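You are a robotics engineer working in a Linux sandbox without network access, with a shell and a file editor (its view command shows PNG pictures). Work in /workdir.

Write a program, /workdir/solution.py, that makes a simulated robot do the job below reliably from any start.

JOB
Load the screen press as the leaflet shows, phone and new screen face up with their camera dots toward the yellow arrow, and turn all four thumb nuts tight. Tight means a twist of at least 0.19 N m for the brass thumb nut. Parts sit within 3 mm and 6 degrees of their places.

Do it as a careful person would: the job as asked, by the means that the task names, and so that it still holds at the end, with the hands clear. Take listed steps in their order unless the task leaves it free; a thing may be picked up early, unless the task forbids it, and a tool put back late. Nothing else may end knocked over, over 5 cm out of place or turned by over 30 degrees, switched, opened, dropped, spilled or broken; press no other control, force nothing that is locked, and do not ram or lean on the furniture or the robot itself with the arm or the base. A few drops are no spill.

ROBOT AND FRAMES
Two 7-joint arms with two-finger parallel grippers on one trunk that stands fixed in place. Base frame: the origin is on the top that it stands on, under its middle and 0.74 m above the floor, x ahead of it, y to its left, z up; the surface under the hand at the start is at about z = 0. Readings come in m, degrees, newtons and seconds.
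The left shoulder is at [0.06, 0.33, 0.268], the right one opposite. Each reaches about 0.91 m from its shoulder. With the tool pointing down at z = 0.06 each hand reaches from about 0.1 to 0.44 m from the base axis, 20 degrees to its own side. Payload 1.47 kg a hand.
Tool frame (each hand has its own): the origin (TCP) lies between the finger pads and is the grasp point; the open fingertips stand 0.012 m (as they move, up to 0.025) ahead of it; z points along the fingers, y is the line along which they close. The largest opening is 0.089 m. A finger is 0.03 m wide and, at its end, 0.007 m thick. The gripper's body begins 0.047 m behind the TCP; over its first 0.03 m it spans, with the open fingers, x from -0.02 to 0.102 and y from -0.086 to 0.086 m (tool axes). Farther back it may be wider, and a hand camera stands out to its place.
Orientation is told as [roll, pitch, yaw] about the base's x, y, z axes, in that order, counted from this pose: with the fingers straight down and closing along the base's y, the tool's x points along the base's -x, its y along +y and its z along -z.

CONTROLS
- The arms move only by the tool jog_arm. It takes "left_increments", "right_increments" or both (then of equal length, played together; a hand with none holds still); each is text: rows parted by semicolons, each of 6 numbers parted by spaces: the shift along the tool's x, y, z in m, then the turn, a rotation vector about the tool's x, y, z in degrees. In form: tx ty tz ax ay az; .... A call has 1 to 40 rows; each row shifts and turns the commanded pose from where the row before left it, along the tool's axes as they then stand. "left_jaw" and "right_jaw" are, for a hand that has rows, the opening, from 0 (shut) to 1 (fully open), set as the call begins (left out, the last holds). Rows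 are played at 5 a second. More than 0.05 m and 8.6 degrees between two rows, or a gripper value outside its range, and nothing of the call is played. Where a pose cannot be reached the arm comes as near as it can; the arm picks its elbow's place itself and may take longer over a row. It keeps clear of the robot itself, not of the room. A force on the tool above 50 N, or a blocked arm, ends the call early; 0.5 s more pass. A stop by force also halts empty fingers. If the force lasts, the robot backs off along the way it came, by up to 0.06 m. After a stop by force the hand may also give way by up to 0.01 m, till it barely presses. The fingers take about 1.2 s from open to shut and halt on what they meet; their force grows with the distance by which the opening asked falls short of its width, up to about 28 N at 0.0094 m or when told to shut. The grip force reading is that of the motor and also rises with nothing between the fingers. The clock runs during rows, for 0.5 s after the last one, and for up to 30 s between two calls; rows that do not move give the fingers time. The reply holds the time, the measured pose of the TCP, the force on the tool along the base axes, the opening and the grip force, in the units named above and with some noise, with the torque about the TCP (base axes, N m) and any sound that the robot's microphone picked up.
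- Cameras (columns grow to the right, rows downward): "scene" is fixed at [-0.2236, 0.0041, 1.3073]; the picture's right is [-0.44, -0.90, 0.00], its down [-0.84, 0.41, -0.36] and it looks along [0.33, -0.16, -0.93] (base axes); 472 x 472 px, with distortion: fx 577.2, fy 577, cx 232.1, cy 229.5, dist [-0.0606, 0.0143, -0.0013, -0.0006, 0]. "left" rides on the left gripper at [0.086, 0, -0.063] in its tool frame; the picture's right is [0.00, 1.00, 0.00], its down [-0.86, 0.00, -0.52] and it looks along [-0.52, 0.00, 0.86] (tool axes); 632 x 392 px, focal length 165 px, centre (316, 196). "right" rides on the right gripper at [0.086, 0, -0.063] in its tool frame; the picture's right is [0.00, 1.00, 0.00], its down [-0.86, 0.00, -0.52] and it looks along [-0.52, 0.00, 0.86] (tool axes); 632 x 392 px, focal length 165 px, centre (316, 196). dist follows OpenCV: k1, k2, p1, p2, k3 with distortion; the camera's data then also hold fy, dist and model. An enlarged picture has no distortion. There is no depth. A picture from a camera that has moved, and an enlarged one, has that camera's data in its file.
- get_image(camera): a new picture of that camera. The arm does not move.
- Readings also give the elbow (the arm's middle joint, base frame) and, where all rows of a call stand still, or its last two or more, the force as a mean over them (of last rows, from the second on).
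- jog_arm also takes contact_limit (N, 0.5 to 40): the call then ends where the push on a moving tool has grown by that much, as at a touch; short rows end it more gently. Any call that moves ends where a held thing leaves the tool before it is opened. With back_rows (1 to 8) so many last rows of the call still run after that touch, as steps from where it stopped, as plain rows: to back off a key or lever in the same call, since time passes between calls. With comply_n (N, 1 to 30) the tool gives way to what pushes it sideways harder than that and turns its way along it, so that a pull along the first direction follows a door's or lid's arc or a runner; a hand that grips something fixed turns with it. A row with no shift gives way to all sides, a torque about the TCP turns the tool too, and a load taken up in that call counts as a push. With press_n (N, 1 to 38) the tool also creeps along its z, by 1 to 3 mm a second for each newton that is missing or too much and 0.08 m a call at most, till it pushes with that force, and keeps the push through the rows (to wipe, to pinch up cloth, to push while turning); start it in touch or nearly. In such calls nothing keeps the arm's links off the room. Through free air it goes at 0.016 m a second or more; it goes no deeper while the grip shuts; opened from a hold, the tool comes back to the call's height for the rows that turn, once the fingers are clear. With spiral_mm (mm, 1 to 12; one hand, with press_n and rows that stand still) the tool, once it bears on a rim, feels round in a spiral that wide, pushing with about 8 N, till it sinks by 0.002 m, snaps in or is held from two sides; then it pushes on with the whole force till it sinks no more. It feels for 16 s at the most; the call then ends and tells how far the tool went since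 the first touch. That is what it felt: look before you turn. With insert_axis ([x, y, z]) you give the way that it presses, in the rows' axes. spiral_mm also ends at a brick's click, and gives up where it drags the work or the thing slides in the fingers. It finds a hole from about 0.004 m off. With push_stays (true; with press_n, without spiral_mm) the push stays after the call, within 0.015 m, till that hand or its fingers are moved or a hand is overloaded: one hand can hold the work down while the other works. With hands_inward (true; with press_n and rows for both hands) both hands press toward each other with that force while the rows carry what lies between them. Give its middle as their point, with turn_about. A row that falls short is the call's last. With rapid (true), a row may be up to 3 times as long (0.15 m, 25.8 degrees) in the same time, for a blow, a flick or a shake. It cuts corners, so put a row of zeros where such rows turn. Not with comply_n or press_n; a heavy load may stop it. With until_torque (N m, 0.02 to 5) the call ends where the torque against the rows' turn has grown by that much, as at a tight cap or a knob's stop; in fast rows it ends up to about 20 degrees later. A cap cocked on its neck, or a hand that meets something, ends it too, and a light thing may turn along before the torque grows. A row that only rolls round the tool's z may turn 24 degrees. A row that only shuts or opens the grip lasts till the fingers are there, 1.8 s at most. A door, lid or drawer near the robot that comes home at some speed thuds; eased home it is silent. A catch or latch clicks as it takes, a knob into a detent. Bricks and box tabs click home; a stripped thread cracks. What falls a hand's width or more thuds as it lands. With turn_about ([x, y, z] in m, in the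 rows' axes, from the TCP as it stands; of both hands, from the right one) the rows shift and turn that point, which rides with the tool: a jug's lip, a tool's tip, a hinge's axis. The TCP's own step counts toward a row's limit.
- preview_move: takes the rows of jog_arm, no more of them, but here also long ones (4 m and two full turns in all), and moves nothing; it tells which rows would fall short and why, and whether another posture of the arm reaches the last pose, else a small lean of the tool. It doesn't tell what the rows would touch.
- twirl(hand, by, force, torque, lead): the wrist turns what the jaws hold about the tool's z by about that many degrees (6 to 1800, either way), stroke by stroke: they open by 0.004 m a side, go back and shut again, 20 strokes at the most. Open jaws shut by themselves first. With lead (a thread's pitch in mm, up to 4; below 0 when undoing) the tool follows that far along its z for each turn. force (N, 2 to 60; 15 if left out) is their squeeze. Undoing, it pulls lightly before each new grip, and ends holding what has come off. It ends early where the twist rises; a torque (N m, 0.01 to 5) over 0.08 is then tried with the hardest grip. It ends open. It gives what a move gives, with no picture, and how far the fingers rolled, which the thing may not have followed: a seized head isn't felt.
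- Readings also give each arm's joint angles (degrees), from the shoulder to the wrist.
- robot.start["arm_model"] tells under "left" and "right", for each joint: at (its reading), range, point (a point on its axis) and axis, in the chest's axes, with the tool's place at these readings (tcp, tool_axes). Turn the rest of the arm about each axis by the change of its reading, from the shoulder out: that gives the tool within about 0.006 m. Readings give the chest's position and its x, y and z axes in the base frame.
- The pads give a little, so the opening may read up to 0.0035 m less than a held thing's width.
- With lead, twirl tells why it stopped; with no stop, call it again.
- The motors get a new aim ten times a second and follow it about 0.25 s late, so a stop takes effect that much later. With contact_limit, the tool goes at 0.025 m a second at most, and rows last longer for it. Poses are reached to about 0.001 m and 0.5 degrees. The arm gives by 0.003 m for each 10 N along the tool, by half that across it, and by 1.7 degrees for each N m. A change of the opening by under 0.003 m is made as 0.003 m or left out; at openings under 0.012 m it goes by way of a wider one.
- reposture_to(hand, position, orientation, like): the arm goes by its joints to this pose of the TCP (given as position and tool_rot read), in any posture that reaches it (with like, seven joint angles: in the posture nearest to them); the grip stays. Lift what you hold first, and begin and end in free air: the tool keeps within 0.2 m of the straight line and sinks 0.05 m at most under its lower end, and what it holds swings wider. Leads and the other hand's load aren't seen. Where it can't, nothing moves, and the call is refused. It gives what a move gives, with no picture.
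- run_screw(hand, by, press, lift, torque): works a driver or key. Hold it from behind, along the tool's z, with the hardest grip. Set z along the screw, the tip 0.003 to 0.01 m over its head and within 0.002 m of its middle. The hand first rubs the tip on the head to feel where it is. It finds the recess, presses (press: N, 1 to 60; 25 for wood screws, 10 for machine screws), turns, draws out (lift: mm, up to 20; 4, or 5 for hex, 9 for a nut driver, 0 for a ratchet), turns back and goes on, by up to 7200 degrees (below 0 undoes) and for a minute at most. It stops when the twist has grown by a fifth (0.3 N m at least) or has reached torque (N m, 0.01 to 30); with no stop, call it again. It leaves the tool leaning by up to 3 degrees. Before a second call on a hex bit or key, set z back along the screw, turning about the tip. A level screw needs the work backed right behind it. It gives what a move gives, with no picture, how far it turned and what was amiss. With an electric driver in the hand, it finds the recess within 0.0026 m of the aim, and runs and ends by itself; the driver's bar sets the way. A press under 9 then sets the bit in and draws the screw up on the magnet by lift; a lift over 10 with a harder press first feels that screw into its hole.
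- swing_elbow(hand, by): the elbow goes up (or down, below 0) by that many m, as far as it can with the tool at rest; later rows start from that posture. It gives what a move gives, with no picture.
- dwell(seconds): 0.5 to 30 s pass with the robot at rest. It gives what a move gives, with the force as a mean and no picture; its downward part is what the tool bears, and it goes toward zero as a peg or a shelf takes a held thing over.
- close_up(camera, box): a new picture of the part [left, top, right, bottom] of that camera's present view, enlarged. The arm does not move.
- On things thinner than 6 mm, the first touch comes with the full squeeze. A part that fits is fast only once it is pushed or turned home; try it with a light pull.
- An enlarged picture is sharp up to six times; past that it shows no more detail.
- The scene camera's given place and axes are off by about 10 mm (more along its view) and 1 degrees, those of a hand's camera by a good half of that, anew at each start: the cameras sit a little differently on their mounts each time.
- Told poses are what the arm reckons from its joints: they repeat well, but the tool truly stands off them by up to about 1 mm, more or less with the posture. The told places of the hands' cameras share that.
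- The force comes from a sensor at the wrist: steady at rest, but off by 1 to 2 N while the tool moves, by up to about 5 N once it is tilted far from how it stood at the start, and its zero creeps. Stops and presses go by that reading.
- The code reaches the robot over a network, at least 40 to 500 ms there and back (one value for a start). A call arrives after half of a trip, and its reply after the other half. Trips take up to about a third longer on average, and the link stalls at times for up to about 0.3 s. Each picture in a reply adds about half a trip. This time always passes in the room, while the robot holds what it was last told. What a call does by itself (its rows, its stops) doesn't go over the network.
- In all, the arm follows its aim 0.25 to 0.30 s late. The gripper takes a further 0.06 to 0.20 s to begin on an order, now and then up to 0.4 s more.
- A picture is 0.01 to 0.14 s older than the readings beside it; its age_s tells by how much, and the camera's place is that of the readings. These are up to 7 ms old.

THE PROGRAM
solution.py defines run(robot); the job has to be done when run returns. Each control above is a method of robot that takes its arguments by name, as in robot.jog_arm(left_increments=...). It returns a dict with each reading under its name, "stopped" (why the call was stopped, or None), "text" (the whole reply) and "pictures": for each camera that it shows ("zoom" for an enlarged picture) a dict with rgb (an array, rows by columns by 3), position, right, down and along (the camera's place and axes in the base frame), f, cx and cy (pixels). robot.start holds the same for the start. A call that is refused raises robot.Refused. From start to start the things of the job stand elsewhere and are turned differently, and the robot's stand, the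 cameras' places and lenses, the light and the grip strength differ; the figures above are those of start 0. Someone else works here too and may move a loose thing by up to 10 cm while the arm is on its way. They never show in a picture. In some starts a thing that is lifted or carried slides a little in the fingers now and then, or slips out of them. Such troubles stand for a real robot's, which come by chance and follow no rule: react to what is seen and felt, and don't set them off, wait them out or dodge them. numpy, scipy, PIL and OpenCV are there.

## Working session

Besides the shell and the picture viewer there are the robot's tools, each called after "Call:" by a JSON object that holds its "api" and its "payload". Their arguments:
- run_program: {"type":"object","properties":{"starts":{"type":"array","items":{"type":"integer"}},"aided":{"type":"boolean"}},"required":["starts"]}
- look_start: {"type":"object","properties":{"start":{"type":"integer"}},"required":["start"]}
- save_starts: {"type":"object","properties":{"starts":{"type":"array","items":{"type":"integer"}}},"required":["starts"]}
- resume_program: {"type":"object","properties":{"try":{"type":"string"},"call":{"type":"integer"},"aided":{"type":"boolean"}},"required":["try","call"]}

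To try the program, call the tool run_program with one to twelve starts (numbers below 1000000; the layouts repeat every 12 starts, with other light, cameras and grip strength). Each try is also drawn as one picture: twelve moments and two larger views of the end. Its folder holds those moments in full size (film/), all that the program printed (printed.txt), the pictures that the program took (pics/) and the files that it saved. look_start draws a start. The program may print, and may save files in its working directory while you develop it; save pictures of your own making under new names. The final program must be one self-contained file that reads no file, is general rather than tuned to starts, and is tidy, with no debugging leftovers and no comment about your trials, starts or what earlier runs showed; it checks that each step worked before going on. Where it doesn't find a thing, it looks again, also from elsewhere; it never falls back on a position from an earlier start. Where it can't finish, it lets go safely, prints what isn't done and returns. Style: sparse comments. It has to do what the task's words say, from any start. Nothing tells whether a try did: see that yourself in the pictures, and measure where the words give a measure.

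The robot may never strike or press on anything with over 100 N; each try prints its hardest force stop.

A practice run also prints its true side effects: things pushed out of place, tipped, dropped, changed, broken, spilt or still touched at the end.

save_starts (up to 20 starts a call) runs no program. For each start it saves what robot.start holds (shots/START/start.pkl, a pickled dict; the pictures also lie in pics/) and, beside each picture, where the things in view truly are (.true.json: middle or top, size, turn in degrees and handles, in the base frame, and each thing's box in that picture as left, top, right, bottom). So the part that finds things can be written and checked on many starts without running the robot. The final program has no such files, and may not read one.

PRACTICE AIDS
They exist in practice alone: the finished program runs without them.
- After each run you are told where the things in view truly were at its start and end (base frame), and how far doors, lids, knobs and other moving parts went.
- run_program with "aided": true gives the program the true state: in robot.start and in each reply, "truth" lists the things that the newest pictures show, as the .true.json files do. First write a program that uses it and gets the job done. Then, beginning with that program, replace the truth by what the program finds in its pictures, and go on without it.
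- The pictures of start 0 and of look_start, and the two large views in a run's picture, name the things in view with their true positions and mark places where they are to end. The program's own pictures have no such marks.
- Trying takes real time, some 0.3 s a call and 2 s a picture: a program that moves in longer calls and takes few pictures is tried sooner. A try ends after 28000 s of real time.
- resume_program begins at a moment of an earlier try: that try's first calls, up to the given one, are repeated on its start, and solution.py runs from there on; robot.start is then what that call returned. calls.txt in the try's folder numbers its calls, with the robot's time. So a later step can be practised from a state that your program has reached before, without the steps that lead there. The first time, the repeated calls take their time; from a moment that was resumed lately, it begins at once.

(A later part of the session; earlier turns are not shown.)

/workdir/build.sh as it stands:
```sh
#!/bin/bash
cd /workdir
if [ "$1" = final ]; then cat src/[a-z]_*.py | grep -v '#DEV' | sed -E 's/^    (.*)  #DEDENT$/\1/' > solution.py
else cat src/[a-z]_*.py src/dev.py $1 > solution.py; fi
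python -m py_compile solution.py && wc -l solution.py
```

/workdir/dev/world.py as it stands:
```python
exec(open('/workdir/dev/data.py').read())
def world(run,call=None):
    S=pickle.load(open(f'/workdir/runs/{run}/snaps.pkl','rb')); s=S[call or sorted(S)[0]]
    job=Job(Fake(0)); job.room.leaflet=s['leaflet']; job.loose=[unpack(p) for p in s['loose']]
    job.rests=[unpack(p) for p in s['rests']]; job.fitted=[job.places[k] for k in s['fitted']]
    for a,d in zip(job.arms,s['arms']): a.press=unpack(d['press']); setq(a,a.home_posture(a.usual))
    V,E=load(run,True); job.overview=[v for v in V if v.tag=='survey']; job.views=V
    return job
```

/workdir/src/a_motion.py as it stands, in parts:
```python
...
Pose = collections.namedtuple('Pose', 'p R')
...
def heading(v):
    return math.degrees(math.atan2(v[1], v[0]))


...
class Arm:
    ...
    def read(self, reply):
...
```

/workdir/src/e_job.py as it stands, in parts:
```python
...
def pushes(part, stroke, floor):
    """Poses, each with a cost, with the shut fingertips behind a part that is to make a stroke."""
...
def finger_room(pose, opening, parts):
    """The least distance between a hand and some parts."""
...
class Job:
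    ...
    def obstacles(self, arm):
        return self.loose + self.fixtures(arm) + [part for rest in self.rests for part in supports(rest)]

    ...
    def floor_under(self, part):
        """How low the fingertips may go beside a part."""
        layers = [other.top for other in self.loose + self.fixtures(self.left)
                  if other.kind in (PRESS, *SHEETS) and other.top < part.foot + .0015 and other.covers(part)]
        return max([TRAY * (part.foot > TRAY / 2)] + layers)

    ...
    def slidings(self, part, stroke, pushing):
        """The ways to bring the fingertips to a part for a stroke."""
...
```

```bash
cd /workdir; sed -n 750,1041p src/e_job.py; cat src/dev.py
```

```text
            arm.feel_down(above(way.p, way.R, -.004), way.R, 2, .001)
        log('  aside', arm.name, arm.held.within(way).p.round(3), arm.held.within(way).R[:, 2].round(2), arm.polar(arm.pose)[3:].round(), ((arm.p - way.p) * 1e3).round(1), arm.force.round(1), 'call', CALLS[0])  #DEV
        self.expect(kind, arm.held.within(way).p)
        arm.release(way.opening + .003)

    def turn_over(self, giver):
        """Pass the held sheet to the other hand, which takes it from its far side; returns that hand."""
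        taker, held, kind = giver.other, giver.held, giver.held.kind
        wide, toward = kind.width + .02, MEETING_HEADING + 180 * (giver is self.left)
        fingers = -held.p @ held.R[:, 0]
        aim = [fingers - math.copysign(.038, fingers), 0, kind.height / 2 + .005]
        for R, side in itertools.product((tool_axes(toward, -70), tool_axes(toward + 180, 70)), (0, 180)):
            shown = Part(kind, MEETING, R @ held.R)
            far = shown.R @ turn([1, 0, 0], 180) @ tool_axes(side, -40)
            poses = Pose(MEETING - R @ held.p, R), grip_pose(shown, far, shown.at(aim), -FINGER / 2, 0)
            waits = [Pose(p - .09 * axes[:, 2], axes) for p, axes in poses]
            postures = [arm.posture(pair, arm.usual, wide) for arm, *pair in zip((giver, taker), waits, poses)]
            if far[2, 2] < -.2 and all(q is not None for q in postures):
                break
        else:
            raise Unreachable('the hands cannot meet')
        taker.park()
        taker.grip(wide)
        for arm, wait, q in zip((giver, taker), waits, postures):
            arm.travel(wait, q)
        log('  meeting', [(a.polar(a.pose)[3:].round(), a.q.round()) for a in (giver, taker)], aim)  #DEV
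        giver.go(*poses[0])
        if not taker.feel_down(*poses[1], 5):
            taker.settle(*poses[1], .0005)
            taker.grip(kind.width - .0095)
        log('  passing', ((taker.p - poses[1].p) * 1e3).round(1), taker.opening, taker.force, giver.force)  #DEV
        passed = abs(taker.opening - kind.width + .001) < .003
        (giver if passed else taker).grip(wide)
        if passed:
            taker.hold(Part(kind, MEETING, shown.R @ turn([1, 0, 0], 180)).seen_from(poses[1]))
            giver.hold(None)
        for arm, wait in zip((giver, taker), waits):
            arm.go(*wait)
        if not passed:
            raise Trouble('the other hand does not get the %s' % kind.name)
        return taker

    def seat(self, arm, place):
        """Bring the held part home and let go of it."""
        kind = place.kind
        for attempt in range(3):
            way = self.reach(self.seatings(arm, arm.held, place), 'seat the ' + kind.name)
            TAG[0] = 'carried ' + kind.name  #DEV
            slid, moved = arm.has_slid(), not self.press_stands(arm)
            if moved:
                self.find_press_again(arm)
            if slid or moved:
                way = self.reach(self.seatings(arm, arm.held, place), 'seat the ' + kind.name)
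            p, R = way.p + .0012 * bool(attempt) * level(180 * attempt + 45), way.R
            entry = max(GUIDE_TOPS.get(kind, BED + .021) - arm.held.within(way).foot, 0) + SLIDE + .002
            arm.go(p + (entry + .003) * UP, R)
            arm.settle(p + entry * UP, R, .0004)
            if self.lower(arm, p, R):
                log('  seated', round(heading(R[:, 0])), arm.q.round())  #DEV
                return arm.release(way.opening)
            arm.rise()
        self.in_doubt = True
        raise Trouble('the %s does not go in' % kind.name)

    def lower(self, arm, p, R):
        """Lower a held part, feeling for its way in; tells whether it got home, given that it may have slid."""
        kind, aim = arm.held.kind, p - .004 * UP
        arm.rest()
        idle = arm.force
        for _ in range(4):
            met = arm.feel_down(aim, R)
            if not arm.grips_still():
                raise Trouble('the %s has slipped out' % kind.name)
            push = (arm.force - idle) * [1, 1, 0]
            log('   lower', met, ((arm.p - p) * 1e3).round(1), (arm.force - idle).round(1))  #DEV
            if met and kind not in SHEETS and arm.p[2] - p[2] > .0005:
                arm.jog([np.zeros(6)] * 2, press_n=8, spiral_mm=5, insert_axis=(-arm.R[2]).tolist())
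                log('   spiral', ((arm.p - p) * 1e3).round(1), arm.force.round(1), str(arm.reply['stopped'])[30:60])  #DEV
                break
            if arm.p[2] - p[2] < .003 or np.linalg.norm(push) < .6:
                break
            aim[:2] = arm.p[:2] + .0008 * unit(push)[:2]
            arm.move(np.r_[aim[:2], arm.p[2] + .001], R)
        return arm.p[2] - p[2] < SLIDE

    # -------- checking

    def sits(self, arm, target):
        """Whether the camera shows a part at a pose."""
        TAG[0] = 'check ' + target.kind.name  #DEV
        views = [arm.eye.look(target.p, zoom_for(target.kind, False))]
        return is_shown(target, views) or is_shown(target, views + arm.second_sight(target.p, zoom_for(target.kind, False)))

    def audit(self):
        """Look whether the pegs and the top layer are still in, and whether the next part has gone in by itself."""
        arm = min(self.arms, key=lambda arm: np.linalg.norm(arm.p - arm.press.p))
        self.find_press_again(arm)
        TAG[0] = 'audit'  #DEV
        views = [view for side in heading(arm.press.R[:, 0]) + np.array([180, 270, 0, 90])
                 for view in self.look_round(arm, arm.press.p, side, .13, (.05, .025, 0))]

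        def shown(place):
            target = self.landing(arm, place)
            return peg_shows(target, views) if place.kind is PEG else any(is_shown(target, [view]) for view in views)

        free = not any(place.kind is BAR for place in self.fitted)
        layers = [place for place in self.fitted if place.kind in SHEETS and free]
        out = [place for place in layers[-1:] if not shown(place)]
        pegs = [place for place in self.fitted if place.kind is PEG and not shown(place)]
        if pegs and free:
            self.loose += [place.within(arm.press) for place in layers if place not in out]
            out = layers
        out += pegs
        log('AUDIT', len(views), [(place.kind.name, place.p.round(3)) for place in out])  #DEV
        self.fitted, self.in_doubt = [place for place in self.fitted if place not in out], False
        self.clues += [Clue(place.kind, arm.press.p, WIDE, 0) for place in out]
        due = self.todo[0]
        if not out and self.lacks(due.kind) > 0 and shown(due):
            self.loose.append(self.landing(arm, due))

    # -------- tightening

    def turnings(self, nut):
        """The ways to put the fingers round a nut on its stud, those that leave room for long strokes first."""
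        for arm in sorted(self.arms, key=lambda arm: np.linalg.norm(arm.p - arm.press.p)):
            p = nut.within(arm.press).p + (.0055 - NUT.height / 2 + tip_depth(NUT.width)) * UP
            ways = [arm.approach(Pose(p, tool_axes(-side)), NUT.width + .011, arm.usual[:1]) for side in range(0, 360, 10)]
            strokes = []
            for k, way in enumerate(ways):
                ahead = [ways[(k + n) % 36] for n in range(22)]
                room = len(list(itertools.takewhile(lambda pair: all(pair) and abs(pair[0].q[6] - pair[1].q[6]) < 30,
                                                    zip(ahead, ahead[1:]))))
                if room > 8:
                    strokes.append((arm.effort(Pose(p, way.R)) - room, k))
            yield from (ways[k] for _, k in sorted(strokes)[:4])

    def tighten(self, nut):
        """Turn a nut down till its twist is reached; returns how far it has turned."""
        way = self.reach(self.turnings(nut), 'turn a thumb nut')
        if not self.press_stands(way.arm):
            self.find_press_again(way.arm)
            way = self.reach(self.turnings(nut), 'turn a thumb nut')
        arm, turned = way.arm, 0
        arm.go(way.p + .018 * UP, way.R)
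        if arm.feel_down(way.p, way.R, 4):
            raise Trouble('the fingers do not get round a thumb nut')
        for _ in range(8):
            arm.settle(way.p, way.R, .0004)
            reply = arm.read(self.robot.twirl(hand=arm.name, by=1080, force=15, torque=TWIST, lead=1.))
            log('   twirl', round(heading(way.R[:, 0])), ((arm.p - way.p) * 1e3).round(1), arm.q.round(), [line for line in reply['text'].split('\n') if line.startswith(('fingers', 'strokes', 'stopped'))], reply['t'], reply.get('fingers rolled'))  #DEV
            turned += sum(map(float, re.findall(r'fingers rolled: (\S+)', reply['text'])))
            arm.grip(way.opening)
            if 'torque asked' in reply['text']:
                arm.rise()
                if not self.sits(arm, nut.within(arm.press)):
                    raise Trouble('a thumb nut stops short of its bar')
                return turned
            if 'on nothing' in reply['text']:
                break
            arm.roll(30 - (heading(way.R[:, 0]) - heading(arm.R[:, 0]) + 30) % 360)
        raise Trouble('a thumb nut does not get tight')

    def tighten_all(self):
        """Go round the nuts till none gives any more, since tightening one may ease another."""
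        nuts, firm = [place for place in self.places if place.kind is NUT], 1
        for nut in nuts * 4:
            firm = firm + 1 if self.persist(self.tighten, nut) < 45 else 1
            if firm == len(nuts):
                return
        raise Hopeless('the thumb nuts do not stay tight')

    # -------- the course of the work

    def recover(self, trouble):
        """After a trouble, get both hands free and up, and note what has been dropped."""
        for arm in self.arms:
            if self.fitted and arm.p[2] < .1 and not isinstance(trouble, Unreachable):
                self.in_doubt |= arm.press.distance(arm.p * [1, 1, 0]) < .02
            if arm.held and not arm.grips_still():
                log('LOST', arm.held.kind.name, arm.p)  #DEV
                self.last_seen[arm.held.kind] = arm.p
                self.clues.insert(0, Clue(arm.held.kind, arm.p, WIDE, 0))
                arm.hold(None)
            arm.rise()
            if arm.held:
                self.set_aside(arm)

    def persist(self, step, *arguments):
        """Try a step till it has worked; returns its result."""
        trouble = None
        for _ in range(10):
            try:
                if trouble:
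                    self.recover(trouble)
                return step(*arguments)
            except (Trouble, self.robot.Refused) as error:
                log('TROUBLE', error)  #DEV
                trouble = error
        raise Hopeless(trouble)

    def fit_part(self, place):
        """Fetch a part and bring it to a place, or to where it can be gripped better."""
        parts = [part for part in self.loose if part.kind is place.kind]
        part = min(parts, key=lambda part: part.tries // 3 + (-.5 if part.astray else part.match < .62) + part.p[1] / 10)
        if self.is_stuck(part):
            return self.nudge(part)
        arm = self.pick(part, None if part.face_down else place)
        if part.face_down:
            return self.set_aside(self.turn_over(arm) if abs(arm.held.R[1, 2]) < .2 else arm)
        if not any(self.seatings(arm, arm.held, place)):
            return self.set_aside(arm)
        self.seat(arm, place)
        target = self.landing(arm, place)
        if self.sits(arm, target):
            return self.enter(place)
        self.in_doubt = True
        self.expect(place.kind, target.p)

    def clear_away(self, part):
        if self.is_stuck(part):
            return self.nudge(part)
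        self.set_aside(self.pick(part, None))

    def enter(self, place):
        """Count a place as filled, a nut once it is tight."""
        if place.kind is NUT:
            self.persist(self.tighten, place)
            if sum(other.kind is NUT for other in self.todo) == 1:
                self.tighten_all()
        self.fitted.append(place)
        self.blocked, self.missed, self.searches[place.kind] = [], [], 0

    def advance(self):
        """Do the one thing that is due next."""
        due, arm = self.todo[0], self.left
        self.dismissed += [part for part in self.loose if part.tries > PATIENCE]
        self.loose = [part for part in self.loose if part.tries <= PATIENCE]
        self.clues = [clue for clue in self.clues if self.lacks(clue.kind) > 0]
        home = [(part, place) for part, place in itertools.product(self.loose, self.todo)
                if part.kind is place.kind is due.kind and not part.face_down and is_near(part, self.landing(arm, place))]
        on_press = [part for part in self.loose if arm.press.distance(part.p * [1, 1, 0]) < .001]
        strays = [part for part in on_press if part.kind is not due.kind]
        if self.clues:
            self.follow_up(self.clues[0])
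        elif home:
            self.loose.remove(home[0][0])
            self.enter(home[0][1])
        elif strays:
            self.clear_away(max(strays, key=lambda part: part.p[2]))
        elif self.in_doubt and not on_press:
            self.audit()
        elif not any(part.kind is due.kind for part in self.loose):
            self.search(due.kind)
        else:
            self.fit_part(due)

    def work(self):
        if not restore(self):  #DEV
            self.persist(self.survey)  #DEDENT
        for _ in range(12 * len(self.places)):
            snapshot(self)  #DEV
            self.persist(self.advance)
            if not self.todo:
                return
        raise Hopeless('the work makes no headway')

    def stand_clear(self):
        """Put down what is still held, and take the hands away."""
        for arm in self.arms:
            with contextlib.suppress(Trouble, self.robot.Refused):
                if arm.held:
                    arm.rise()
                    self.set_aside(arm)
            with contextlib.suppress(Trouble, self.robot.Refused):
                if arm.held:
                    arm.feel_down(arm.p * [1, 1, 0], arm.R)
                    arm.release(arm.opening + .01)
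                arm.rise()
                arm.park()


def run(robot):
    robot = Counted(robot)  #DEV
    job = Job(robot)
    try:
        job.work()
    except Hopeless as reason:
        left = collections.Counter(place.kind.name for place in job.todo)
        print('Stopped: %s. Not done: %s.' % (reason, ', '.join('%d x %s' % (n, name) for name, n in left.items())))
    finally:  #DEV
        dump()  #DEV
    job.stand_clear()


import pickle, time, types, sys, base64, zlib
REFUSAL = 200
np.set_printoptions(precision=4, suppress=True, linewidth=200)
LOG, HARNESS = [], []
def log(*a):
    LOG.append(' '.join(map(str, a)))
    if str(a[0]) == 'LOST' and not HARNESS: print(*a)
KEPT, SNAPS, TAG, CALLS, STATE = [], {}, [''], [0], None
def keep(view):
    if TAG[0] is not None: KEPT.append(dict(n=len(KEPT), call=CALLS[0], tag=TAG[0], arm=view.eye.arm.name, rgb=cv2.imencode('.png', view.rgb)[1].tobytes(), f=view.f, centre=view.centre, told=view.told, tool=(*view.tool, view.opening), offset=view.eye.offset.copy(), truth=getattr(view.eye, 'truth', None), q=view.eye.arm.q))
def dump():
    open('log.txt', 'w').write('\n'.join(LOG) + '\n'); print(collections.Counter(l[8:50] for l in LOG if l.startswith('TROUBLE')))
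    pickle.dump(KEPT, open('views.pkl', 'wb')); pickle.dump(SNAPS, open('snaps.pkl', 'wb'))
class Counted:
    def __init__(s, robot):
        s.robot, s.Refused, s.start = robot, robot.Refused, robot.start
        if STATE: s.start = dict(pickle.loads(zlib.decompress(base64.b85decode(STATE)))['start'], **{k: v for k, v in robot.start.items() if k != 'pictures'})
    def __getattr__(s, name):
        def call(**k):
            CALLS[0] += 1
            r = getattr(s.robot, name)(**k)
            if r.get('stopped') and 'as was asked' not in r['stopped'] and 'spiral_mm' not in k and name != 'twirl': log('STOP', CALLS[0], name, r['stopped'][:200])
            for l in r['text'].split('\n'):
                if 'sound' in l or 'heard' in l or 'microphone' in l: log('SOUND', CALLS[0], l[:120])
            return r
        return call
BYNAME = {k.name: k for k in KINDS + (PRESS,)}
def pack(p): return p and (p.kind.name, p.p, p.R, p.match, p.tries, p.face_down)
def unpack(t):
    if t: p = Part(BYNAME[t[0]], t[1], t[2]); p.match = t[3]; p.tries = t[4] if len(t) > 4 else 0; p.face_down = len(t) > 5 and t[5]; return p
def snapshot(job):
    start = {'pictures': {}}
    for a in job.arms:
        pic = job.robot.start['pictures'][a.name]
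        start.update({k: v for k, v in a.reply.items() if k.startswith(a.name)})
        start['pictures'][a.name] = dict(pic, rgb=np.zeros_like(pic['rgb'][:1, :1]))
    SNAPS[CALLS[0]] = dict(start=start, n=len(job.fitted), fitted=[job.places.index(p) for p in job.fitted], rests=[pack(p) for p in job.rests], doubt=job.in_doubt, loose=[pack(p) for p in job.loose], leaflet=job.room.leaflet, last={k.name: p for k, p in job.last_seen.items()}, clues=[(c.kind.name, *c[1:]) for c in job.clues], places=[pack(p) for p in job.places], call=CALLS[0],
        arms=[dict(press=pack(a.press), jaw=a.jaw, marks=a.marks.patches, eye={k: v for k, v in vars(a.eye).items() if k not in ('arm', 'truth')}) for a in job.arms])
def restore(job):
    if not STATE: return False
    s = pickle.loads(zlib.decompress(base64.b85decode(STATE)))
    job.places = [unpack(p) for p in s['places']]
    job.fitted, job.rests, job.in_doubt = [job.places[k] for k in s['fitted']], [unpack(p) for p in s['rests']], s['doubt']
    job.loose, job.room.leaflet, CALLS[0] = [unpack(p) for p in s['loose']], s['leaflet'], s['call']
    job.last_seen, job.clues = {BYNAME[k]: p for k, p in s['last'].items()}, [Clue(BYNAME[c[0]], *c[1:]) for c in s['clues']]
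    for a, d in zip(job.arms, s['arms']): a.press, a.jaw = unpack(d['press']), d['jaw']; vars(a.eye).update(d['eye']); a.marks = Marks.__new__(Marks); a.marks.patches = d['marks']
    for k in s['views']:
        p, R = k['told']
        v = View(dict(rgb=cv2.imdecode(np.frombuffer(k['rgb'], np.uint8), 1), f=k['f'], cx=k['centre'][0] + .5, cy=k['centre'][1] + .5, position=p, right=R[:, 0], down=R[:, 1], along=R[:, 2]), getattr(job, k['arm']).eye)
        KEPT[-1]['tag'] = 'survey'; job.overview.append(v)
    return True
```

```bash
cd /workdir; cat dev/t58.py; nproc; ./build.sh; timeout 500 python dev/t58.py
```

```text
exec(open('dev/world.py').read())
import time
for s,c,w in ((213,289,'mat'),('042_start213',359,'mat'),('043_start222',343,'mat'),(217,528,'mat'),(222,267,'mat'),(212,466,'pad'),(221,374,'screen'),(220,618,'plate'),(215,1026,'bar'),(218,1239,'token')):
    job=world(f'040_start{s}' if s==str(s).isdigit()*s else s,c); part=[p for p in job.loose if w in p.kind.name][-1]; t=time.time()
    S=job.strokes(part); t1=time.time()-t
    print(s,w,part.p.round(3),round(heading(part.R[:,0])),part.R[:,2].round(2),[(x[:2]*1e3).round().tolist() for x in S[:5]],round(t1,1))
    def reach(ways,what,*a):
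        way=next(ways,None)
        if way is None: raise Unreachable
        print('   ',cur,way.arm.name,way.arm.polar(way)[3:].round(),((way.p-part.p)*1e3).round(),round(time.time()-t,1)); raise StopIteration
    job.reach=reach; _s=job.slidings
    def sl(part,stroke,pushing): cur[:]=[(stroke*1e3).round(),pushing]; return _s(part,stroke,pushing)
    cur=[]; job.slidings=sl
    try: job.nudge(part)
    except StopIteration: pass
    except Unreachable as e: print('   ',e,round(time.time()-t,1))
2
2233 solution.py
213 mat [ 0.205 -0.072  0.011] 1 [ 0.   -0.32  0.95] [[10.0, 26.0], [36.0, 37.0], [-0.0, 24.0], [13.0, 34.0], [9.0, 22.0]] 0.8
    [array([ 9., 22.,  0.]), False] right [-179.    0.    0.] [18. 17. 32.] 2.6
042_start213 mat [ 0.225 -0.041  0.012] -179 [-0.01 -0.33  0.94] [[-5.0, 11.0], [11.0, 12.0], [-3.0, 7.0], [-9.0, 8.0], [4.0, 11.0]] 0.7
    [array([8., 9., 0.]), False] right [-179.    0.    0.] [24. 17. 33.] 2.4
043_start222 mat [ 0.171 -0.092  0.014] -180 [0.   0.26 0.96] [[-11.0, 11.0], [-5.0, 11.0], [-26.0, 11.0], [-0.0, 8.0], [-18.0, 8.0]] 0.3
    [array([-11.,  11.,   0.]), False] right [0. 0. 0.] [-24.  17.  22.] 1.6
217 mat [ 0.185 -0.069  0.011] -169 [ 0.07 -0.31  0.95] [[24.0, 37.0], [22.0, 33.0], [20.0, 30.0], [29.0, 43.0], [46.0, 31.0]] 0.7
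    [array([22., 33.,  0.]), False] right [-169.    0.    0.] [20. 21. 32.] 2.7
222 mat [ 0.202 -0.096  0.014] -5 [0.04 0.43 0.9 ] [[-14.0, 7.0], [-80.0, 6.0], [-2.0, 8.0], [-72.0, 6.0], [-64.0, 5.0]] 0.2
    [array([-18.,   9.,   0.]), False] right [-5.  0.  0.] [-23.  13.  21.] 1.8
212 pad [ 0.254 -0.274  0.018] -177 [-0.15  0.12  0.98] [[16.0, -32.0], [10.0, -22.0], [17.0, -36.0], [14.0, -29.0], [19.0, -40.0]] 0.7
    [array([ 16., -32.,   0.]), False] right [-177.    0.    0.] [  9. -17.  31.] 2.8
221 screen [ 0.229 -0.258  0.016] 0 [ 0.   -0.09  1.  ] [[0.0, -40.0], [0.0, -48.0], [-18.0, -44.0], [-15.0, -37.0], [0.0, -56.0]] 0.6
    [array([  0., -44.,   0.]), False] right [150.   0.   0.] [  0. -18.  24.] 2.5
220 plate [ 0.278 -0.271  0.015] 6 [-0.07  0.3   0.95] [[-7.0, -23.0], [4.0, -36.0], [2.0, -24.0], [-5.0, -15.0], [-8.0, -27.0]] 0.4
    [array([ -7., -23.,   0.]), False] right [-174.    0.    0.] [-17. -19.  33.] 2.4
215 bar [ 0.314 -0.19   0.017] 76 [0. 0. 1.] [[5.0, -36.0], [8.0, -14.0], [4.0, -28.0], [6.0, -40.0], [5.0, -32.0]] 0.3
    [array([  4., -28.,   0.]), False] right [-134.    0.    0.] [ -6. -23.  28.] 2.4
218 token [ 0.251 -0.122  0.02 ] 8 [-0.03  0.03  1.  ] [[-13.0, 10.0], [-27.0, 7.0], [-23.0, 6.0], [-6.0, 10.0], [-10.0, 7.0]] 0.2
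    [array([-13.,  10.,   0.]), False] right [-22.   0.   0.] [-9.  4. 27.] 2.3
```

```bash
cd /workdir; cat src/a_motion.py
```

```text
"""Load the screen press as its leaflet shows and tighten the four thumb nuts."""
import collections
import contextlib
import functools
import itertools
import math
import re

import cv2
import numpy as np
from scipy.ndimage import gaussian_filter1d, map_coordinates
from scipy.optimize import least_squares
from scipy.spatial.transform import Rotation

UP = np.array([0., 0., 1.])
OPEN = .0889
HOVER = .125
CLUTTER = .066
Pose = collections.namedtuple('Pose', 'p R')


class Trouble(Exception):
    """A step did not work, but may be tried again."""


class Unreachable(Trouble):
    """The arm has no way to a pose."""


class Hopeless(Exception):
    """The job cannot go on."""


def unit(v):
    return v / np.linalg.norm(v, axis=-1, keepdims=True)


def wrap(a):
    return (a + 180) % 360 - 180


def turn(axis, degrees):
    return Rotation.from_rotvec(np.radians(degrees) * np.asarray(axis, float)).as_matrix()


def angle_of(R):
    return math.degrees(Rotation.from_matrix(R).magnitude())


def heading(v):
    return math.degrees(math.atan2(v[1], v[0]))


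def level(degrees):
    return np.array([math.cos(math.radians(degrees)), math.sin(math.radians(degrees)), 0.])


def tool_axes(side, lean=0.):
    """Fingers down and the camera toward the heading `side`; `lean` tips the body that way too."""
    return turn(UP, side) @ turn([0, 1, 0], lean) @ np.diag([1., -1., -1.])


def tip_depth(opening):
    """How far the fingertips stand ahead of the TCP."""
    return math.sqrt(.055 ** 2 - (.0355 - (OPEN - opening) / 2) ** 2) - .0300


# ---------------------------------------------------------------- kinematics

SHOULDER = {'left': np.array([.06, .33, .268]), 'right': np.array([.06, -.33, .268])}
SENSE = {'left': -1, 'right': 1}
UPPER, FORE = np.array([.0525, 0, .293]), np.array([-.0775, 0, .3425])
WRIST_OFFSET, HAND_LENGTH = .076, .2468
LOW = np.array([-175, -116, -175, -3, -175, -95, -175.])
HIGH = np.array([175, 118, 175, 181, 175, 178, 175.])
PLAIN, FOLDED = (0, 25, -25), (-150, -142, -160, -168, -130, -115)
HOME = {'left': np.array([.33, .36, .18]), 'right': np.array([.28, -.54, .18])}


def forward(name, q):
    """TCP, tool axes and balls (x, y, z, radius) round the links, for rows of joint angles."""
    q = np.radians(np.atleast_2d(q))
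    R, frames = np.eye(3), []
    for j in range(7):
        R = R @ Rotation.from_rotvec(q[:, j, None] * ([0, 1, 0] if j % 2 else SENSE[name] * UP)).as_matrix()
        frames.append(R)
    shoulder = SHOULDER[name]
    elbow = shoulder + frames[2] @ UPPER
    wrist = elbow + frames[3] @ FORE
    neck = wrist - WRIST_OFFSET * frames[5][:, :, 0]
    links = ((shoulder, 0, [(0, s * .045, 0, .06) for s in (-1, 1)]),
             (shoulder, 2, [(0, 0, z, .058) for z in (.1, .2)]),
             (elbow, 3, [(0, s * .045, 0, .058) for s in (-1, 1)] + [(-.0775, 0, z, .052) for z in (.06, .15, .24)]),
             (wrist, 4, [(0, s * .045, 0, .05) for s in (-1, 1)]),
             (neck, 6, [(0, 0, z, .045) for z in (0, .05, .1)]))
    balls = [np.c_[base + frames[j] @ b[:3], np.full(len(q), b[3])] for base, j, some in links for b in some]
    return neck + HAND_LENGTH * R[:, :, 2], R * [-1, -1, 1], np.stack(balls, 1)


def inverse(name, p, R, swivel):
    """Joint angles for a pose. The wrist stands `swivel` degrees round the tool from the shoulder's side."""
    sense, z = SENSE[name], R[:, 2]
    neck = p - HAND_LENGTH * z
    back = (SHOULDER[name] - neck) * [1, 1, 0]
    aside = turn(-z, swivel * sense) @ unit(back - z * (back @ z))
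    wrist, axis6 = neck + WRIST_OFFSET * aside, np.cross(z, aside)
    span = np.linalg.norm(wrist - SHOULDER[name])
    upper, fore = np.linalg.norm(UPPER), np.linalg.norm(FORE)
    if not abs(upper - fore) < span < upper + fore:
        return []
    line = (wrist - SHOULDER[name]) / span
    bend = math.acos((span ** 2 + fore ** 2 - upper ** 2) / (2 * span * fore)) + math.atan2(-FORE[0], FORE[2])
    flat = line - axis6 * (line @ axis6)
    c = math.cos(bend) / np.linalg.norm(flat)
    if abs(c) > 1:
        return []
    across = math.sqrt(1 - c * c) * np.cross(axis6, unit(flat))
    axis5 = c * unit(flat) - across * math.copysign(1, across[2])
    axis4 = unit(np.cross(line, axis5))
    elbow = wrist - FORE[2] * axis5 - FORE[0] * np.cross(axis4, axis5)
    axis3 = turn(axis4, -math.degrees(math.atan2(UPPER[0], UPPER[2]))) @ unit(elbow - SHOULDER[name])

    def angle(a, b, axis):
        return math.degrees(math.atan2(np.cross(a, b) @ axis, a @ b))

    rest = [angle(axis3, axis5, axis4) % 360, sense * angle(axis4, axis6, axis5), angle(axis5, z, axis6),
            sense * angle(axis6, -R[:, 1], z)]
    axis2 = unit(np.cross(UP, axis3))
    found = [np.r_[sense * angle(np.array([0, 1., 0]), a, UP), angle(UP, axis3, a), sense * angle(a, axis4, axis3), rest]
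             for a in (-axis2, axis2)]
    q = min(found, key=lambda q: abs(q[0]) + abs(q[2]))
    return [q] if (q > LOW + 4).all() and (q < HIGH - [5, 5, 5, 3, 5, 5, 8]).all() else []


def finger_points(opening):
    tip, y = tip_depth(opening), opening / 2
    side = [(x, y + t, tip - up) for x in np.linspace(-.015, .015, 7)
            for t, up in ((.001, 0), (.007, 0), (.007, .007), (.0125, .013), (.0125, .025), (.0125, .036), (.019, .046))]
    return np.array([(a, s * b, c) for a, b, c in side for s in (-1, 1)])


def body_points(opening):
    points = [(x * half, y, z) for half, z in ((.02, -.042), (.026, -.07), (.034, -.1))
              for x in (-1, 1) for y in np.linspace(-.052, .052, 5)]
    points += [(0, s * (.054 + .37 * opening), -.035 - .35 * opening) for s in (-1, 1)]
    points += [(x, y, z) for x, z in ((.075, -.055), (.102, -.047), (.106, -.075), (.09, -.12), (.06, -.13))
               for y in (-.018, .018)]
    points += [(-.055, y, z) for y in (-.015, .015) for z in (-.08, -.12)]
    return np.array(points)


def box_distance(P, middle, half):
    d = np.abs(P - middle) - half
    return np.linalg.norm(np.maximum(d, 0), axis=-1) + np.minimum(d.max(-1), 0)


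def post_distance(P, xy, radius, top):
    d = np.stack([np.linalg.norm(P[..., :2] - xy[:2], axis=-1) - radius, P[..., 2] - top], -1)
    return np.linalg.norm(np.maximum(d, 0), axis=-1) + np.minimum(d.max(-1), 0)


def trunk_distance(P):
    """Distance from the robot's mast, and from the columns of its arms with the space that it keeps round them."""
    x, y, z = np.moveaxis(P, -1, 0)
    gaps = [np.hypot(x + .015 + .25 * np.maximum(z - .125, 0), y) - .024, post_distance(P, np.zeros(2), .052, .05),
            post_distance(P, np.zeros(2), .042, .09), box_distance(P, [-.019, 0, .106], [.091, .027, .022])]
    for base in SHOULDER.values():
        guard = np.minimum(post_distance(P, base, .08, .1), post_distance(P, base, .069, .13))
        gaps += [post_distance(P, base, .065, .014), post_distance(P, base, .048, .33), np.maximum(guard, .033 - z),
                 box_distance(P, base * [1, 1, 0] + [-.06, 0, .02], [.045, .03, .03])]
    return np.min(gaps, 0)


class Room:
    """What stands fixed round the arms."""
    LEAFLET_WIDTH, LEAFLET_HEIGHT, LEAFLET_SLOPE = .43, .262, 58.

    def __init__(self):
        self.leaflet = None

    def leaflet_distance(self, P):
        foot, facing, half = (np.array([.43, -.15, 0]), 0., .33) if self.leaflet is None else self.leaflet
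        d = (P - foot) @ turn(UP, facing)
        slope = level(self.LEAFLET_SLOPE)
        d = np.stack([d[..., 2] * slope[0] - d[..., 0] * slope[1], np.abs(d[..., 1]) - half,
                      d[..., 2] - self.LEAFLET_HEIGHT], -1)
        return np.linalg.norm(np.maximum(d, 0), axis=-1) + np.minimum(d.max(-1), 0)

    def distance(self, P):
        """Distance from the walls, the furniture behind and the leaflet."""
        x, y, z = np.moveaxis(P, -1, 0)
        walls = np.min([.635 - x, y + .826, .57 - y], 0) - np.clip(z / 10, 0, .01)
        return np.min([walls, np.maximum(x + .15, z - .36), self.leaflet_distance(P)], 0)

    def shows(self, camera, P):
        """Whether points lie on the bench with nothing fixed in front of them."""
        ray = P[..., None, :] + np.linspace(0, .8, 12)[:, None] * (camera - P[..., None, :])
        gap = np.minimum(self.distance(ray), trunk_distance(ray)).min(-1)
        return (gap > 0) & (P[..., 0] > -.13) & (P[..., 1] < .325)


def row_text(rows):
    return '; '.join(' '.join('%.6f' % v for v in row) for row in rows)


class Arm:
    def __init__(self, robot, name, room):
        self.robot, self.name, self.room = robot, name, room
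        self.other = None
        self.load = np.empty((0, 3))
        self.parked = forward(name, self.home_posture(PLAIN if name == 'left' else FOLDED))[2][0]
        self.read(robot.start)
        self.jaw = self.opening

    def read(self, reply):
        name = self.name
        self.reply = reply
        self.p = np.array(reply[name + '_position'], float)
        self.R = Rotation.from_euler('xyz', reply[name + '_tool_rot'], degrees=True).as_matrix() * [-1, 1, -1]
        self.q = np.array(reply[name + '_joint angles'], float)
        self.opening = reply[name + '_opening']
        self.force = np.array(reply.get(name + '_mean force', reply[name + '_force']), float)
        self.torque = np.array(reply[name + '_wrist_torque'], float)
        return reply

    @property
    def pose(self):
        return Pose(self.p, self.R)

    def distance(self, P):
        """Distance of points from the room, the trunk and the other arm, which waits at its home."""
        balls = self.other.parked
        other = (np.linalg.norm(P[..., None, :] - balls[:, :3], axis=-1) - balls[:, 3]).min(-1) - .04
        return np.min([self.room.distance(P) - np.clip(P[..., 2] / 7, .001, .008), trunk_distance(P), other], 0)

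    def hand_points(self, p, R, opening):
        points = np.r_[body_points(opening), finger_points(opening)[::5], self.load]
        return p[:, None] + points @ R.transpose(0, 2, 1)

    def clearance(self, q, opening):
        """Least distance from anything, for each row of joint angles."""
        p, R, balls = forward(self.name, q)
        P, links = self.hand_points(p, R, opening), balls[:, 4:]
        heights = links[..., 2] + np.eye(links.shape[1])[-1] * .025 - CLUTTER
        fixed = (np.minimum(self.distance(links[..., :3]), heights) - links[..., 3]).min(1)
        end = np.concatenate([np.dstack([P, np.zeros(P.shape[:2])]), balls[:, 9:]], 1)
        own = np.linalg.norm(end[:, :, None, :3] - balls[:, None, :4, :3], axis=-1) - end[..., 3:] - balls[:, None, :4, 3]
        fore = np.linalg.norm(P[:, :, None] - balls[:, None, 6:9, :3], axis=-1) - balls[:, None, 6:9, 3]
        return np.min([self.distance(P).min(1), fixed, own.min((1, 2)) + .004, fore.min((1, 2)) + .004], 0)

    def posture(self, poses, wrists, opening=None):
        """A posture for the first pose from which the others can be reached as well; or None."""
        for swivel in wrists:
            found = []
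            for p, R in poses:
                found += inverse(self.name, p, R, swivel)
            if len(found) == len(poses) and np.ptp(found, axis=0)[6] < 90:
                if self.clearance(np.array(found), opening or self.opening).min() > 0:
                    return found[0]

    @staticmethod
    def wrists_of(q):
        return FOLDED if abs(q[4]) > 90 else PLAIN

    def polar(self, pose):
        """A pose as bearing and distance from the shoulder, height, the camera's heading and the tool's tilt."""
        d, tilt = pose.p - SHOULDER[self.name], Rotation.align_vectors(pose.R[:, 2], -UP)[0]
        return np.r_[heading(d), np.hypot(*d[:2]), pose.p[2], heading(tilt.inv().apply(pose.R[:, 0])),
                     tilt.as_rotvec(degrees=True)[:2]]

    def last_joint(self, state):
        """About where the last joint would stand at a polar pose."""
        d = state - self.polar(self.pose)
        return self.q[6] - SENSE[self.name] * (d[3] - d[0])

    def path(self, stops, pace=1.):
        """Places and axes of the rows that lead evenly through some polar poses."""
        states = []
        for a, b in zip(stops, stops[1:]):
            d = b - a
            length = np.linalg.norm([math.radians(d[0]) * max(a[1], b[1]), d[1], d[2]])
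            states += list(np.linspace(a, b, int(max(length / .035, np.linalg.norm(d[3:]) / 7.8) / pace) + 2)[1:])
        places = [SHOULDER[self.name] * [1, 1, 0] + s[1] * level(s[0]) + s[2] * UP for s in states]
        return np.array(places), np.array([turn([s[4], s[5], 0], 1) @ tool_axes(s[3]) for s in states])

    def gaps(self, stops):
        """The clearance of the hand along a path."""
        return self.distance(self.hand_points(*self.path([stops[0]] + stops), self.opening)).min(1)

    def ways_out(self, state):
        """Lists of polar poses that lead from one into the open."""
        x, y, z = self.path([state, state])[0][0]
        wide = self.polar(Pose(np.array([np.clip(x, .26, .31), y, max(z, HOVER)]), tool_axes(0)))
        outward = state + [0, max(0, .2 - state[1]), 0, 0, 0, 0]
        return [[]] + [first + [wide + [0, 0, 0, state[3] + along, 0, 0]]
                       for first in ([], [outward]) for along in {0, round(wide[0] - state[0])}]

    def routes(self, goal, last_joint):
        """The clear routes to a pose, the shorter ones first."""
        start, end = self.polar(self.pose), self.polar(goal)
        end[3] += 360 * round(SENSE[self.name] * (self.last_joint(end) - last_joint) / 360)
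        routes = [[start, *a, *b[::-1], end] for a in self.ways_out(start) for b in self.ways_out(end)]
        for stops in sorted(routes, key=lambda stops: len(self.path(stops, 2)[0]) + len(stops)):
            if all(abs(self.last_joint(stop)) < 178 for stop in stops[1:-1]):
                places, axes = self.path([start] + stops)
                gaps, behind = self.gaps(stops), self.room.distance(places - HAND_LENGTH * axes[:, :, 2])
                if gaps.min() > min(.008, gaps[[0, -1]].min() - .001) and behind.min() > min(.13, behind[[0, -1]].min() - .03):
                    yield stops

    def can_follow(self, places, axes):
        """Whether the robot itself finds all these poses in reach."""
        text = self.robot.preview_move(**{self.name + '_increments': row_text(self.rows(places, axes))})['text']
        if 'fall short' in text: log('preview', self.name, self.q.round(), len(places), places[-1].round(3), round(heading(axes[-1][:, 0])), text[:REFUSAL].replace('\n', ' '))  #DEV
        return 'fall short' not in text

    def try_routes(self, goal, last_joint, then=()):
        for stops in itertools.islice(self.routes(goal, last_joint), 3):
            places, axes = self.path(stops, 3)
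            if self.can_follow([*places, *then], [*axes] + [goal.R] * len(then)):
                stopped = self.follow(*self.path(stops, 1 if not len(self.load) else .8))['stopped']
                if stopped and "robot's body" not in stopped:
                    raise Trouble(stopped)
                if np.linalg.norm(self.p - goal.p) > .005: log('fell short', self.name, self.q, goal.p, self.p)  #DEV
                return not stopped and np.linalg.norm(self.p - goal.p) < .01
        return False

    def travel(self, goal, q, then=()):
        """Go through free air to a pose for which q is a posture, provided that the places `then` are in reach from it."""
        wrists = self.wrists_of(q)
        if wrists is self.wrists_of(self.q) and self.try_routes(goal, q[6], then):
            return
        if not (self.reposture(wrists) and self.try_routes(goal, q[6], then)):
            raise Unreachable('the %s arm finds no way' % self.name)

    def park(self, last_joint=None):
        if last_joint is None and np.linalg.norm(self.p - HOME[self.name]) < .02:
            return
        last_joint = np.clip(self.q[6], -120, 120) if last_joint is None else last_joint
        home = self.polar(Pose(HOME[self.name], tool_axes(0)))
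        goal = Pose(HOME[self.name], tool_axes(SENSE[self.name] * (self.last_joint(home) - last_joint)))
        if not self.try_routes(goal, last_joint):
            self.move(np.r_[self.p[:2], max(self.p[2], goal.p[2])])
            self.swing(self.home_posture(self.wrists_of(self.q)))

    def home_posture(self, wrists):
        side = heading(HOME[self.name] - SHOULDER[self.name]) + wrists[0] * SENSE[self.name]
        return inverse(self.name, HOME[self.name], tool_axes(side), wrists[0])[0]

    def reposture(self, wrists):
        """Take up the standard posture in the open; tells whether that changed anything."""
        q = self.home_posture(wrists)
        if np.abs(q - self.q).max() < 10:
            return False
        self.park(q[6])
        self.swing(q)
        return True

    def swing(self, q):
        """Go by the joints to a posture, in short stretches where the robot refuses a long one."""
        (p,), (R,), _ = forward(self.name, q)
        angles = Rotation.from_matrix(R * [-1, 1, -1]).as_euler('xyz', degrees=True)
        try:
            self.read(self.robot.reposture_to(hand=self.name, position=p.tolist(), orientation=angles.tolist(), like=q.tolist()))
        except self.robot.Refused:
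            log('refused', self.name, self.q.round(), q.round(), p.round(3))  #DEV
            if np.abs(q - self.q).max() < 25:
                raise Unreachable('the %s arm is refused its way' % self.name) from None
            self.swing((self.q + q) / 2)
            self.swing(q)
        if np.abs(q - self.q).max() > 25: log('other posture', self.name, q.round(), self.q)  #DEV
        if self.reply['stopped']:
            raise Trouble(self.reply['stopped'])

    def jog(self, rows, **options):
        return self.read(self.robot.jog_arm(**{self.name + '_increments': row_text(rows)}, **options))

    def rows(self, places, axes):
        poses = [self.pose, *zip(places, axes)]
        return [np.r_[(b - a) @ A, Rotation.from_matrix(A.T @ B).as_rotvec(degrees=True)]
                for (a, A), (b, B) in zip(poses, poses[1:])]

    def follow(self, places, axes, rest=1, **options):
        """Jog through a row of poses."""
        rows = self.rows(places, axes) + [np.zeros(6)] * rest
        for first in range(0, len(rows), 40):
            if self.jog(rows[first:first + 40], **options)['stopped']:
                break
        return self.reply

    def roll(self, degrees):
        """Turn the tool about its own axis."""
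        count = int(abs(degrees) / 16) + 1
        if self.jog([[0, 0, 0, 0, 0, degrees / count]] * count + [np.zeros(6)])['stopped']:
            raise Trouble(self.reply['stopped'])

    def move(self, p, R=None, step=.03, **options):
        """Go in a straight line; returns why the move was stopped, if it was."""
        spin = np.zeros(3) if R is None else Rotation.from_matrix(self.R.T @ R).as_rotvec(degrees=True)
        n = int(max(np.linalg.norm(p - self.p) / step, np.linalg.norm(spin) / 7)) + 1
        shares = np.arange(1, n + 1) / n
        return self.follow([self.p + t * (p - self.p) for t in shares], [self.R @ turn(spin, t) for t in shares],
                           **options)['stopped']

    def go(self, p, R=None, **options):
        stopped = self.move(p, R, **options)
        if stopped or np.linalg.norm(self.p - p) > .005:
            raise Trouble(stopped or 'the %s arm fell short' % self.name)

    def settle(self, p, R, within=.0002):
        for _ in range(4):
            if np.linalg.norm(self.p - p) < within and angle_of(self.R.T @ R) < .25:
                break
            self.go(p, R, rest=2)

    def rest(self):
        self.jog([np.zeros(6)] * 3)

    def grip(self, opening):
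        self.jaw = float(np.clip(opening, 0, OPEN))
        rows = 3 + int(abs(self.opening - self.jaw) / .014)
        self.jog([np.zeros(6)] * rows, **{self.name + '_jaw': self.jaw / OPEN})
```

```bash
cd /workdir; cat > dev/t59.py <<'E'
exec(open('dev/world.py').read())
job=world('042_start213',359); part=[p for p in job.loose if 'mat' in p.kind.name][-1]
print(part.p,part.R.round(2),part.foot)
for o in job.obstacles(job.left):
    if np.linalg.norm(o.p-part.p)<.15: print(o.kind.name,o.p.round(3),round(heading(o.R[:,0])),o.kind.length,o.kind.width,o.kind.height)
others=[o for o in job.obstacles(job.left) if o is not part]
for stroke in (np.array([0,.03,0]),np.array([0,.012,0]),np.array([.03,0,0]),np.array([-.03,0,0])):
    print(stroke, job.floor_under(part))
    for cost,(p,R) in pushes(part,stroke,job.floor_under(part)):
        print('  ',p.round(4),round(heading(R[:,0])),[[(o.kind.name,round(finger_room(Pose(p+s*stroke,R),0,[o])*1e3,1)) for o in others if finger_room(Pose(p+s*stroke,R),0,[o])<.002] for s in (0,.35,.7)])
    print('  ',len(list(job.slidings(part,stroke,True))))
E
python dev/t59.py; cat src/c_parts.py | sed -n 1,130p
```

```text
[ 0.2249 -0.0412  0.0117] [[-1.    0.02 -0.01]
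 [-0.02 -0.94 -0.33]
 [-0.02 -0.33  0.94]] -0.0004398069429371893
phone [0.192 0.048 0.016] 0 0.124 0.058 0.008
bed mat [ 0.225 -0.041  0.012] -179 0.124 0.058 0.003
press [ 0.232 -0.172  0.016] 0 0.19 0.13 0.016
stud [ 0.187 -0.123  0.016] 0 0.006 0.006 0.093
stud [ 0.277 -0.123  0.016] 0 0.006 0.006 0.093
red peg [ 0.258 -0.139  0.022] 0 0.008 0.008 0.031
red peg [ 0.298 -0.154  0.022] 0 0.008 0.008 0.031
rib [0.15  0.048 0.013] 90 0.04 0.008 0.008
rib [0.234 0.048 0.013] 90 0.04 0.008 0.008
tray [0.192 0.048 0.005] 0 0.124 0.054 0.005
rib [ 0.151 -0.042  0.013] 90 0.04 0.008 0.008
rib [ 0.235 -0.042  0.013] 90 0.04 0.008 0.008
tray [ 0.193 -0.042  0.005] 0 0.124 0.054 0.005
[0.   0.03 0.  ] 0.0
   [ 0.2251 -0.0858  0.0248] 90 [[('tray', np.float64(1.6))], [('rib', np.float64(-1.6)), ('tray', np.float64(-0.5))], [('rib', np.float64(-1.6)), ('tray', np.float64(-0.5))]]
   [ 0.2251 -0.0778  0.0248] 180 [[('tray', np.float64(1.6))], [('rib', np.float64(-1.9)), ('tray', np.float64(-0.5))], [('rib', np.float64(-2.5)), ('tray', np.float64(-0.5))]]
   [ 0.2251 -0.0858  0.0248] -90 [[('tray', np.float64(1.6))], [('rib', np.float64(-1.6)), ('tray', np.float64(-0.5))], [('rib', np.float64(-1.6)), ('tray', np.float64(-0.5))]]
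   [ 0.2251 -0.0778  0.0248] 0 [[('tray', np.float64(1.6))], [('rib', np.float64(-1.9)), ('tray', np.float64(-0.5))], [('rib', np.float64(-2.5)), ('tray', np.float64(-0.5))]]
   0
[0.    0.012 0.   ] 0.0
   [ 0.2251 -0.0858  0.0248] 90 [[('tray', np.float64(1.6))], [('tray', np.float64(-0.5))], [('rib', np.float64(0.2)), ('tray', np.float64(-0.5))]]
   [ 0.2251 -0.0778  0.0248] 180 [[('tray', np.float64(1.6))], [('rib', np.float64(0.5)), ('tray', np.float64(-0.5))], [('rib', np.float64(0.2)), ('tray', np.float64(-0.5))]]
   [ 0.2251 -0.0858  0.0248] -90 [[('tray', np.float64(1.6))], [('tray', np.float64(-0.5))], [('rib', np.float64(0.2)), ('tray', np.float64(-0.5))]]
   [ 0.2251 -0.0778  0.0248] 0 [[('tray', np.float64(1.6))], [('rib', np.float64(0.5)), ('tray', np.float64(-0.5))], [('rib', np.float64(0.2)), ('tray', np.float64(-0.5))]]
   0
[0.03 0.   0.  ] 0.0
   [ 0.145  -0.0409  0.0307] 0 [[('rib', np.float64(-1.4)), ('tray', np.float64(1.4))], [('rib', np.float64(-1.4)), ('tray', np.float64(1.4))], [('rib', np.float64(-1.4)), ('tray', np.float64(1.4))]]
   [ 0.148  -0.0409  0.0307] 90 [[('rib', np.float64(-1.4)), ('tray', np.float64(1.4))], [('rib', np.float64(-1.4)), ('tray', np.float64(1.4))], [('tray', np.float64(1.4))]]
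   [ 0.145  -0.0409  0.0307] 180 [[('rib', np.float64(-1.4)), ('tray', np.float64(1.4))], [('rib', np.float64(-1.4)), ('tray', np.float64(1.4))], [('rib', np.float64(-1.4)), ('tray', np.float64(1.4))]]
   [ 0.148  -0.0409  0.0307] -90 [[('rib', np.float64(-1.4)), ('tray', np.float64(1.4))], [('rib', np.float64(-1.4)), ('tray', np.float64(1.4))], [('tray', np.float64(1.4))]]
   0
[-0.03  0.    0.  ] 0.0
   [ 0.3049 -0.0415  0.0323] 180 [[], [], []]
   [ 0.3009 -0.0415  0.0323] -90 [[], [], []]
   [ 0.3049 -0.0415  0.0323] 0 [[], [], []]
   [ 0.3009 -0.0415  0.0323] 90 [[], [], []]
   16


# ---------------------------------------------------------------- shapes and their outlines

def circle(radius, z=0., count=24):
    return np.array([radius * level(360 * k / count) + z * UP for k in range(count)])


def solid(*profile):
    return np.concatenate([circle(radius, z) for radius, z in profile])


def slab(length, width, corner, *heights):
    rim = [corner * level(a) + np.sign(level(quarter + 45)) * [length / 2 - corner, width / 2 - corner, 0]
           for quarter in range(0, 360, 90) for a in range(quarter, quarter + 91, 30)]
    return np.concatenate([rim + z * UP for z in heights])


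class Kind:
    """A sort of part. Its hull is round its middle, with z up; `hue` is its angle in the plane of the tones."""

    def __init__(self, name, count, hull, hue=None, rest=0., label=None):
        self.name, self.count, self.hull, self.hue, self.rest, self.label = name, count, hull, hue, rest, label
        self.length, self.width, self.height = np.ptp(hull, axis=0)
        self.round, self.rests = self.length < 1.1 * self.width, (rest,) if rest else (0, TRAY)
        self.tint = None if hue is None else np.r_[0, level(hue)[:2]]
        ends = hull[hull[:, 1] > self.width / 2 - 1e-6]
        line = np.linspace(ends.min(0), ends.max(0), 25)
        self.flanks = np.array([line * UP if self.round else line * [1, s, 0] + self.height / 2 * UP for s in (1, -1)])


def sheet(name, height, hue=None, label=None):
    return Kind(name, 1, slab(.124, .058, .008, -height / 2, height / 2), hue, RISER, label)


GREEN, BLUE, PURPLE, RED, ORANGE, TAN, BRASS, YELLOW = -178, -127, -37, 35, 60, 65, 77, 84
LIGHT = np.array([1., 0, 0])
TRAY, RISER, BED = .005, .013, .016
CAMERA_DOT = circle(.0046) + [.0517, 0, 0]
PEG = Kind('red peg', 4, solid((.003, -.0155), (.004, -.0145), (.004, .0105), (.0022, .0155)), RED)
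SLEEVE = Kind('white sleeve', 4, solid((.007, -.0125), (.007, .0125)))
NUT = Kind('thumb nut', 4, solid((.006, -.0065), (.0132, -.0025), (.0132, .0065)), BRASS)
TOKEN = Kind('job token', 1, solid((.013, -.0025), (.013, .0025)), ORANGE, RISER)
BAR = Kind('cross bar', 2, slab(.118, .018, .003, -.004, .004), GREEN, RISER)
MAT = sheet('bed mat', .003, BLUE)
PHONE = sheet('phone', .008, label=(-.049, 0, ORANGE))
SCREEN = sheet('new screen', .002, label=(.054, -.019, RED))
PAD = sheet('cushion pad', .004, YELLOW)
PLATE = sheet('pressure plate', .008)
BACKS = {PHONE: sheet('back of the phone', PHONE.height, PURPLE), SCREEN: sheet('back of the screen', SCREEN.height, TAN)}
BACKS[SCREEN].tint = None
BAR_ON_FACE = Kind('cross bar on its face', 2, BAR.hull, GREEN)
BAR_ON_EDGE = Kind('cross bar on its edge', 2, slab(BAR.length, BAR.height, .001, -BAR.width / 2, BAR.width / 2), GREEN)
RING = Kind('ring', 4, circle(.0062), RED)
RIB = Kind('rib', 2, slab(.04, .008, .001, TRAY - RISER, 0))
BOARD = Kind('tray', 1, slab(.124, .054, .004, -TRAY, 0))
SHEETS, GREY_SHEETS = (MAT, PHONE, SCREEN, PAD, PLATE), (PHONE, SCREEN, PLATE)
KINDS = *SHEETS, BAR, PEG, SLEEVE, NUT, TOKEN


class Part:
    """A part at a pose."""

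    def __init__(self, kind, p, R=np.eye(3)):
        self.kind, self.p, self.R = kind, np.array(p, float), R
        self.match, self.tries, self.face_down = 0., 0, False

    def at(self, P):
        return self.p + np.asarray(P) @ self.R.T

    def within(self, frame):
        """This part, given in the frame of another part or of a tool, in the base frame."""
        return Part(self.kind, frame.p + frame.R @ self.p, frame.R @ self.R)

    def seen_from(self, frame):
        return Part(self.kind, (self.p - frame.p) @ frame.R, frame.R.T @ self.R)

    @property
    def upright(self):
        return self.R[2, 2] > .7

    @property
    def tilted(self):
        return self.R[2, 2] < .9992

    @property
    def toppled(self):
        return self.kind.round and not self.upright

    @property
    def astray(self):
        """Whether it lies otherwise than parts are laid out."""
        return self.tilted or self.face_down or min(abs(self.foot - rest) for rest in self.kind.rests) > .0022

    @property
    def foot(self):
        return self.at(self.kind.hull)[:, 2].min()

    @property
    def top(self):
        return self.at(self.kind.hull)[:, 2].max()

    def edges(self):
        """Convex sets of points whose outline shows, each with the tones that fall across it (None for any)."""
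        kind, top = self.kind, math.copysign(self.kind.height / 2, self.R[2, 2])
        if kind is SLEEVE and abs(self.R[2, 2]) > .5:
            return [(kind.hull, None), (circle(.007, top), None), (circle(.0035, top), None)]
        if kind is NUT and abs(self.R[2, 2]) > .7:
            return [(kind.hull, kind.tint), (circle(.003, top), -LIGHT)]
        rim = kind.hull[kind.hull[:, 2] > 0] if kind in (PHONE, PLATE, BAR) else kind.hull
        return [(rim, kind.tint)] + [(CAMERA_DOT + kind.height / 2 * UP, LIGHT)] * bool(kind.label)

    def distance(self, P):
        kind = self.kind
        d = (P - self.p) @ self.R - (kind.hull[:, 2].max() - kind.height / 2) * UP
        if kind.round:
            return post_distance(np.abs(d), np.zeros(2), kind.width / 2, kind.height / 2)
        return box_distance(d, 0, np.array([kind.length, kind.width, kind.height]) / 2)

    def share_of(self, other):
        """How much of another part's place on the bench this one takes."""
        P = other.at(np.r_[other.kind.hull * .7, np.zeros((1, 3))])
        return (self.distance(P * [1, 1, 0] + self.p * UP) < 1e-6).mean()

    def covers(self, other):
        return self.share_of(other) + other.share_of(self) > 0


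def is_near(part, target):
    """Whether a part sits well within the bounds of its place."""
```

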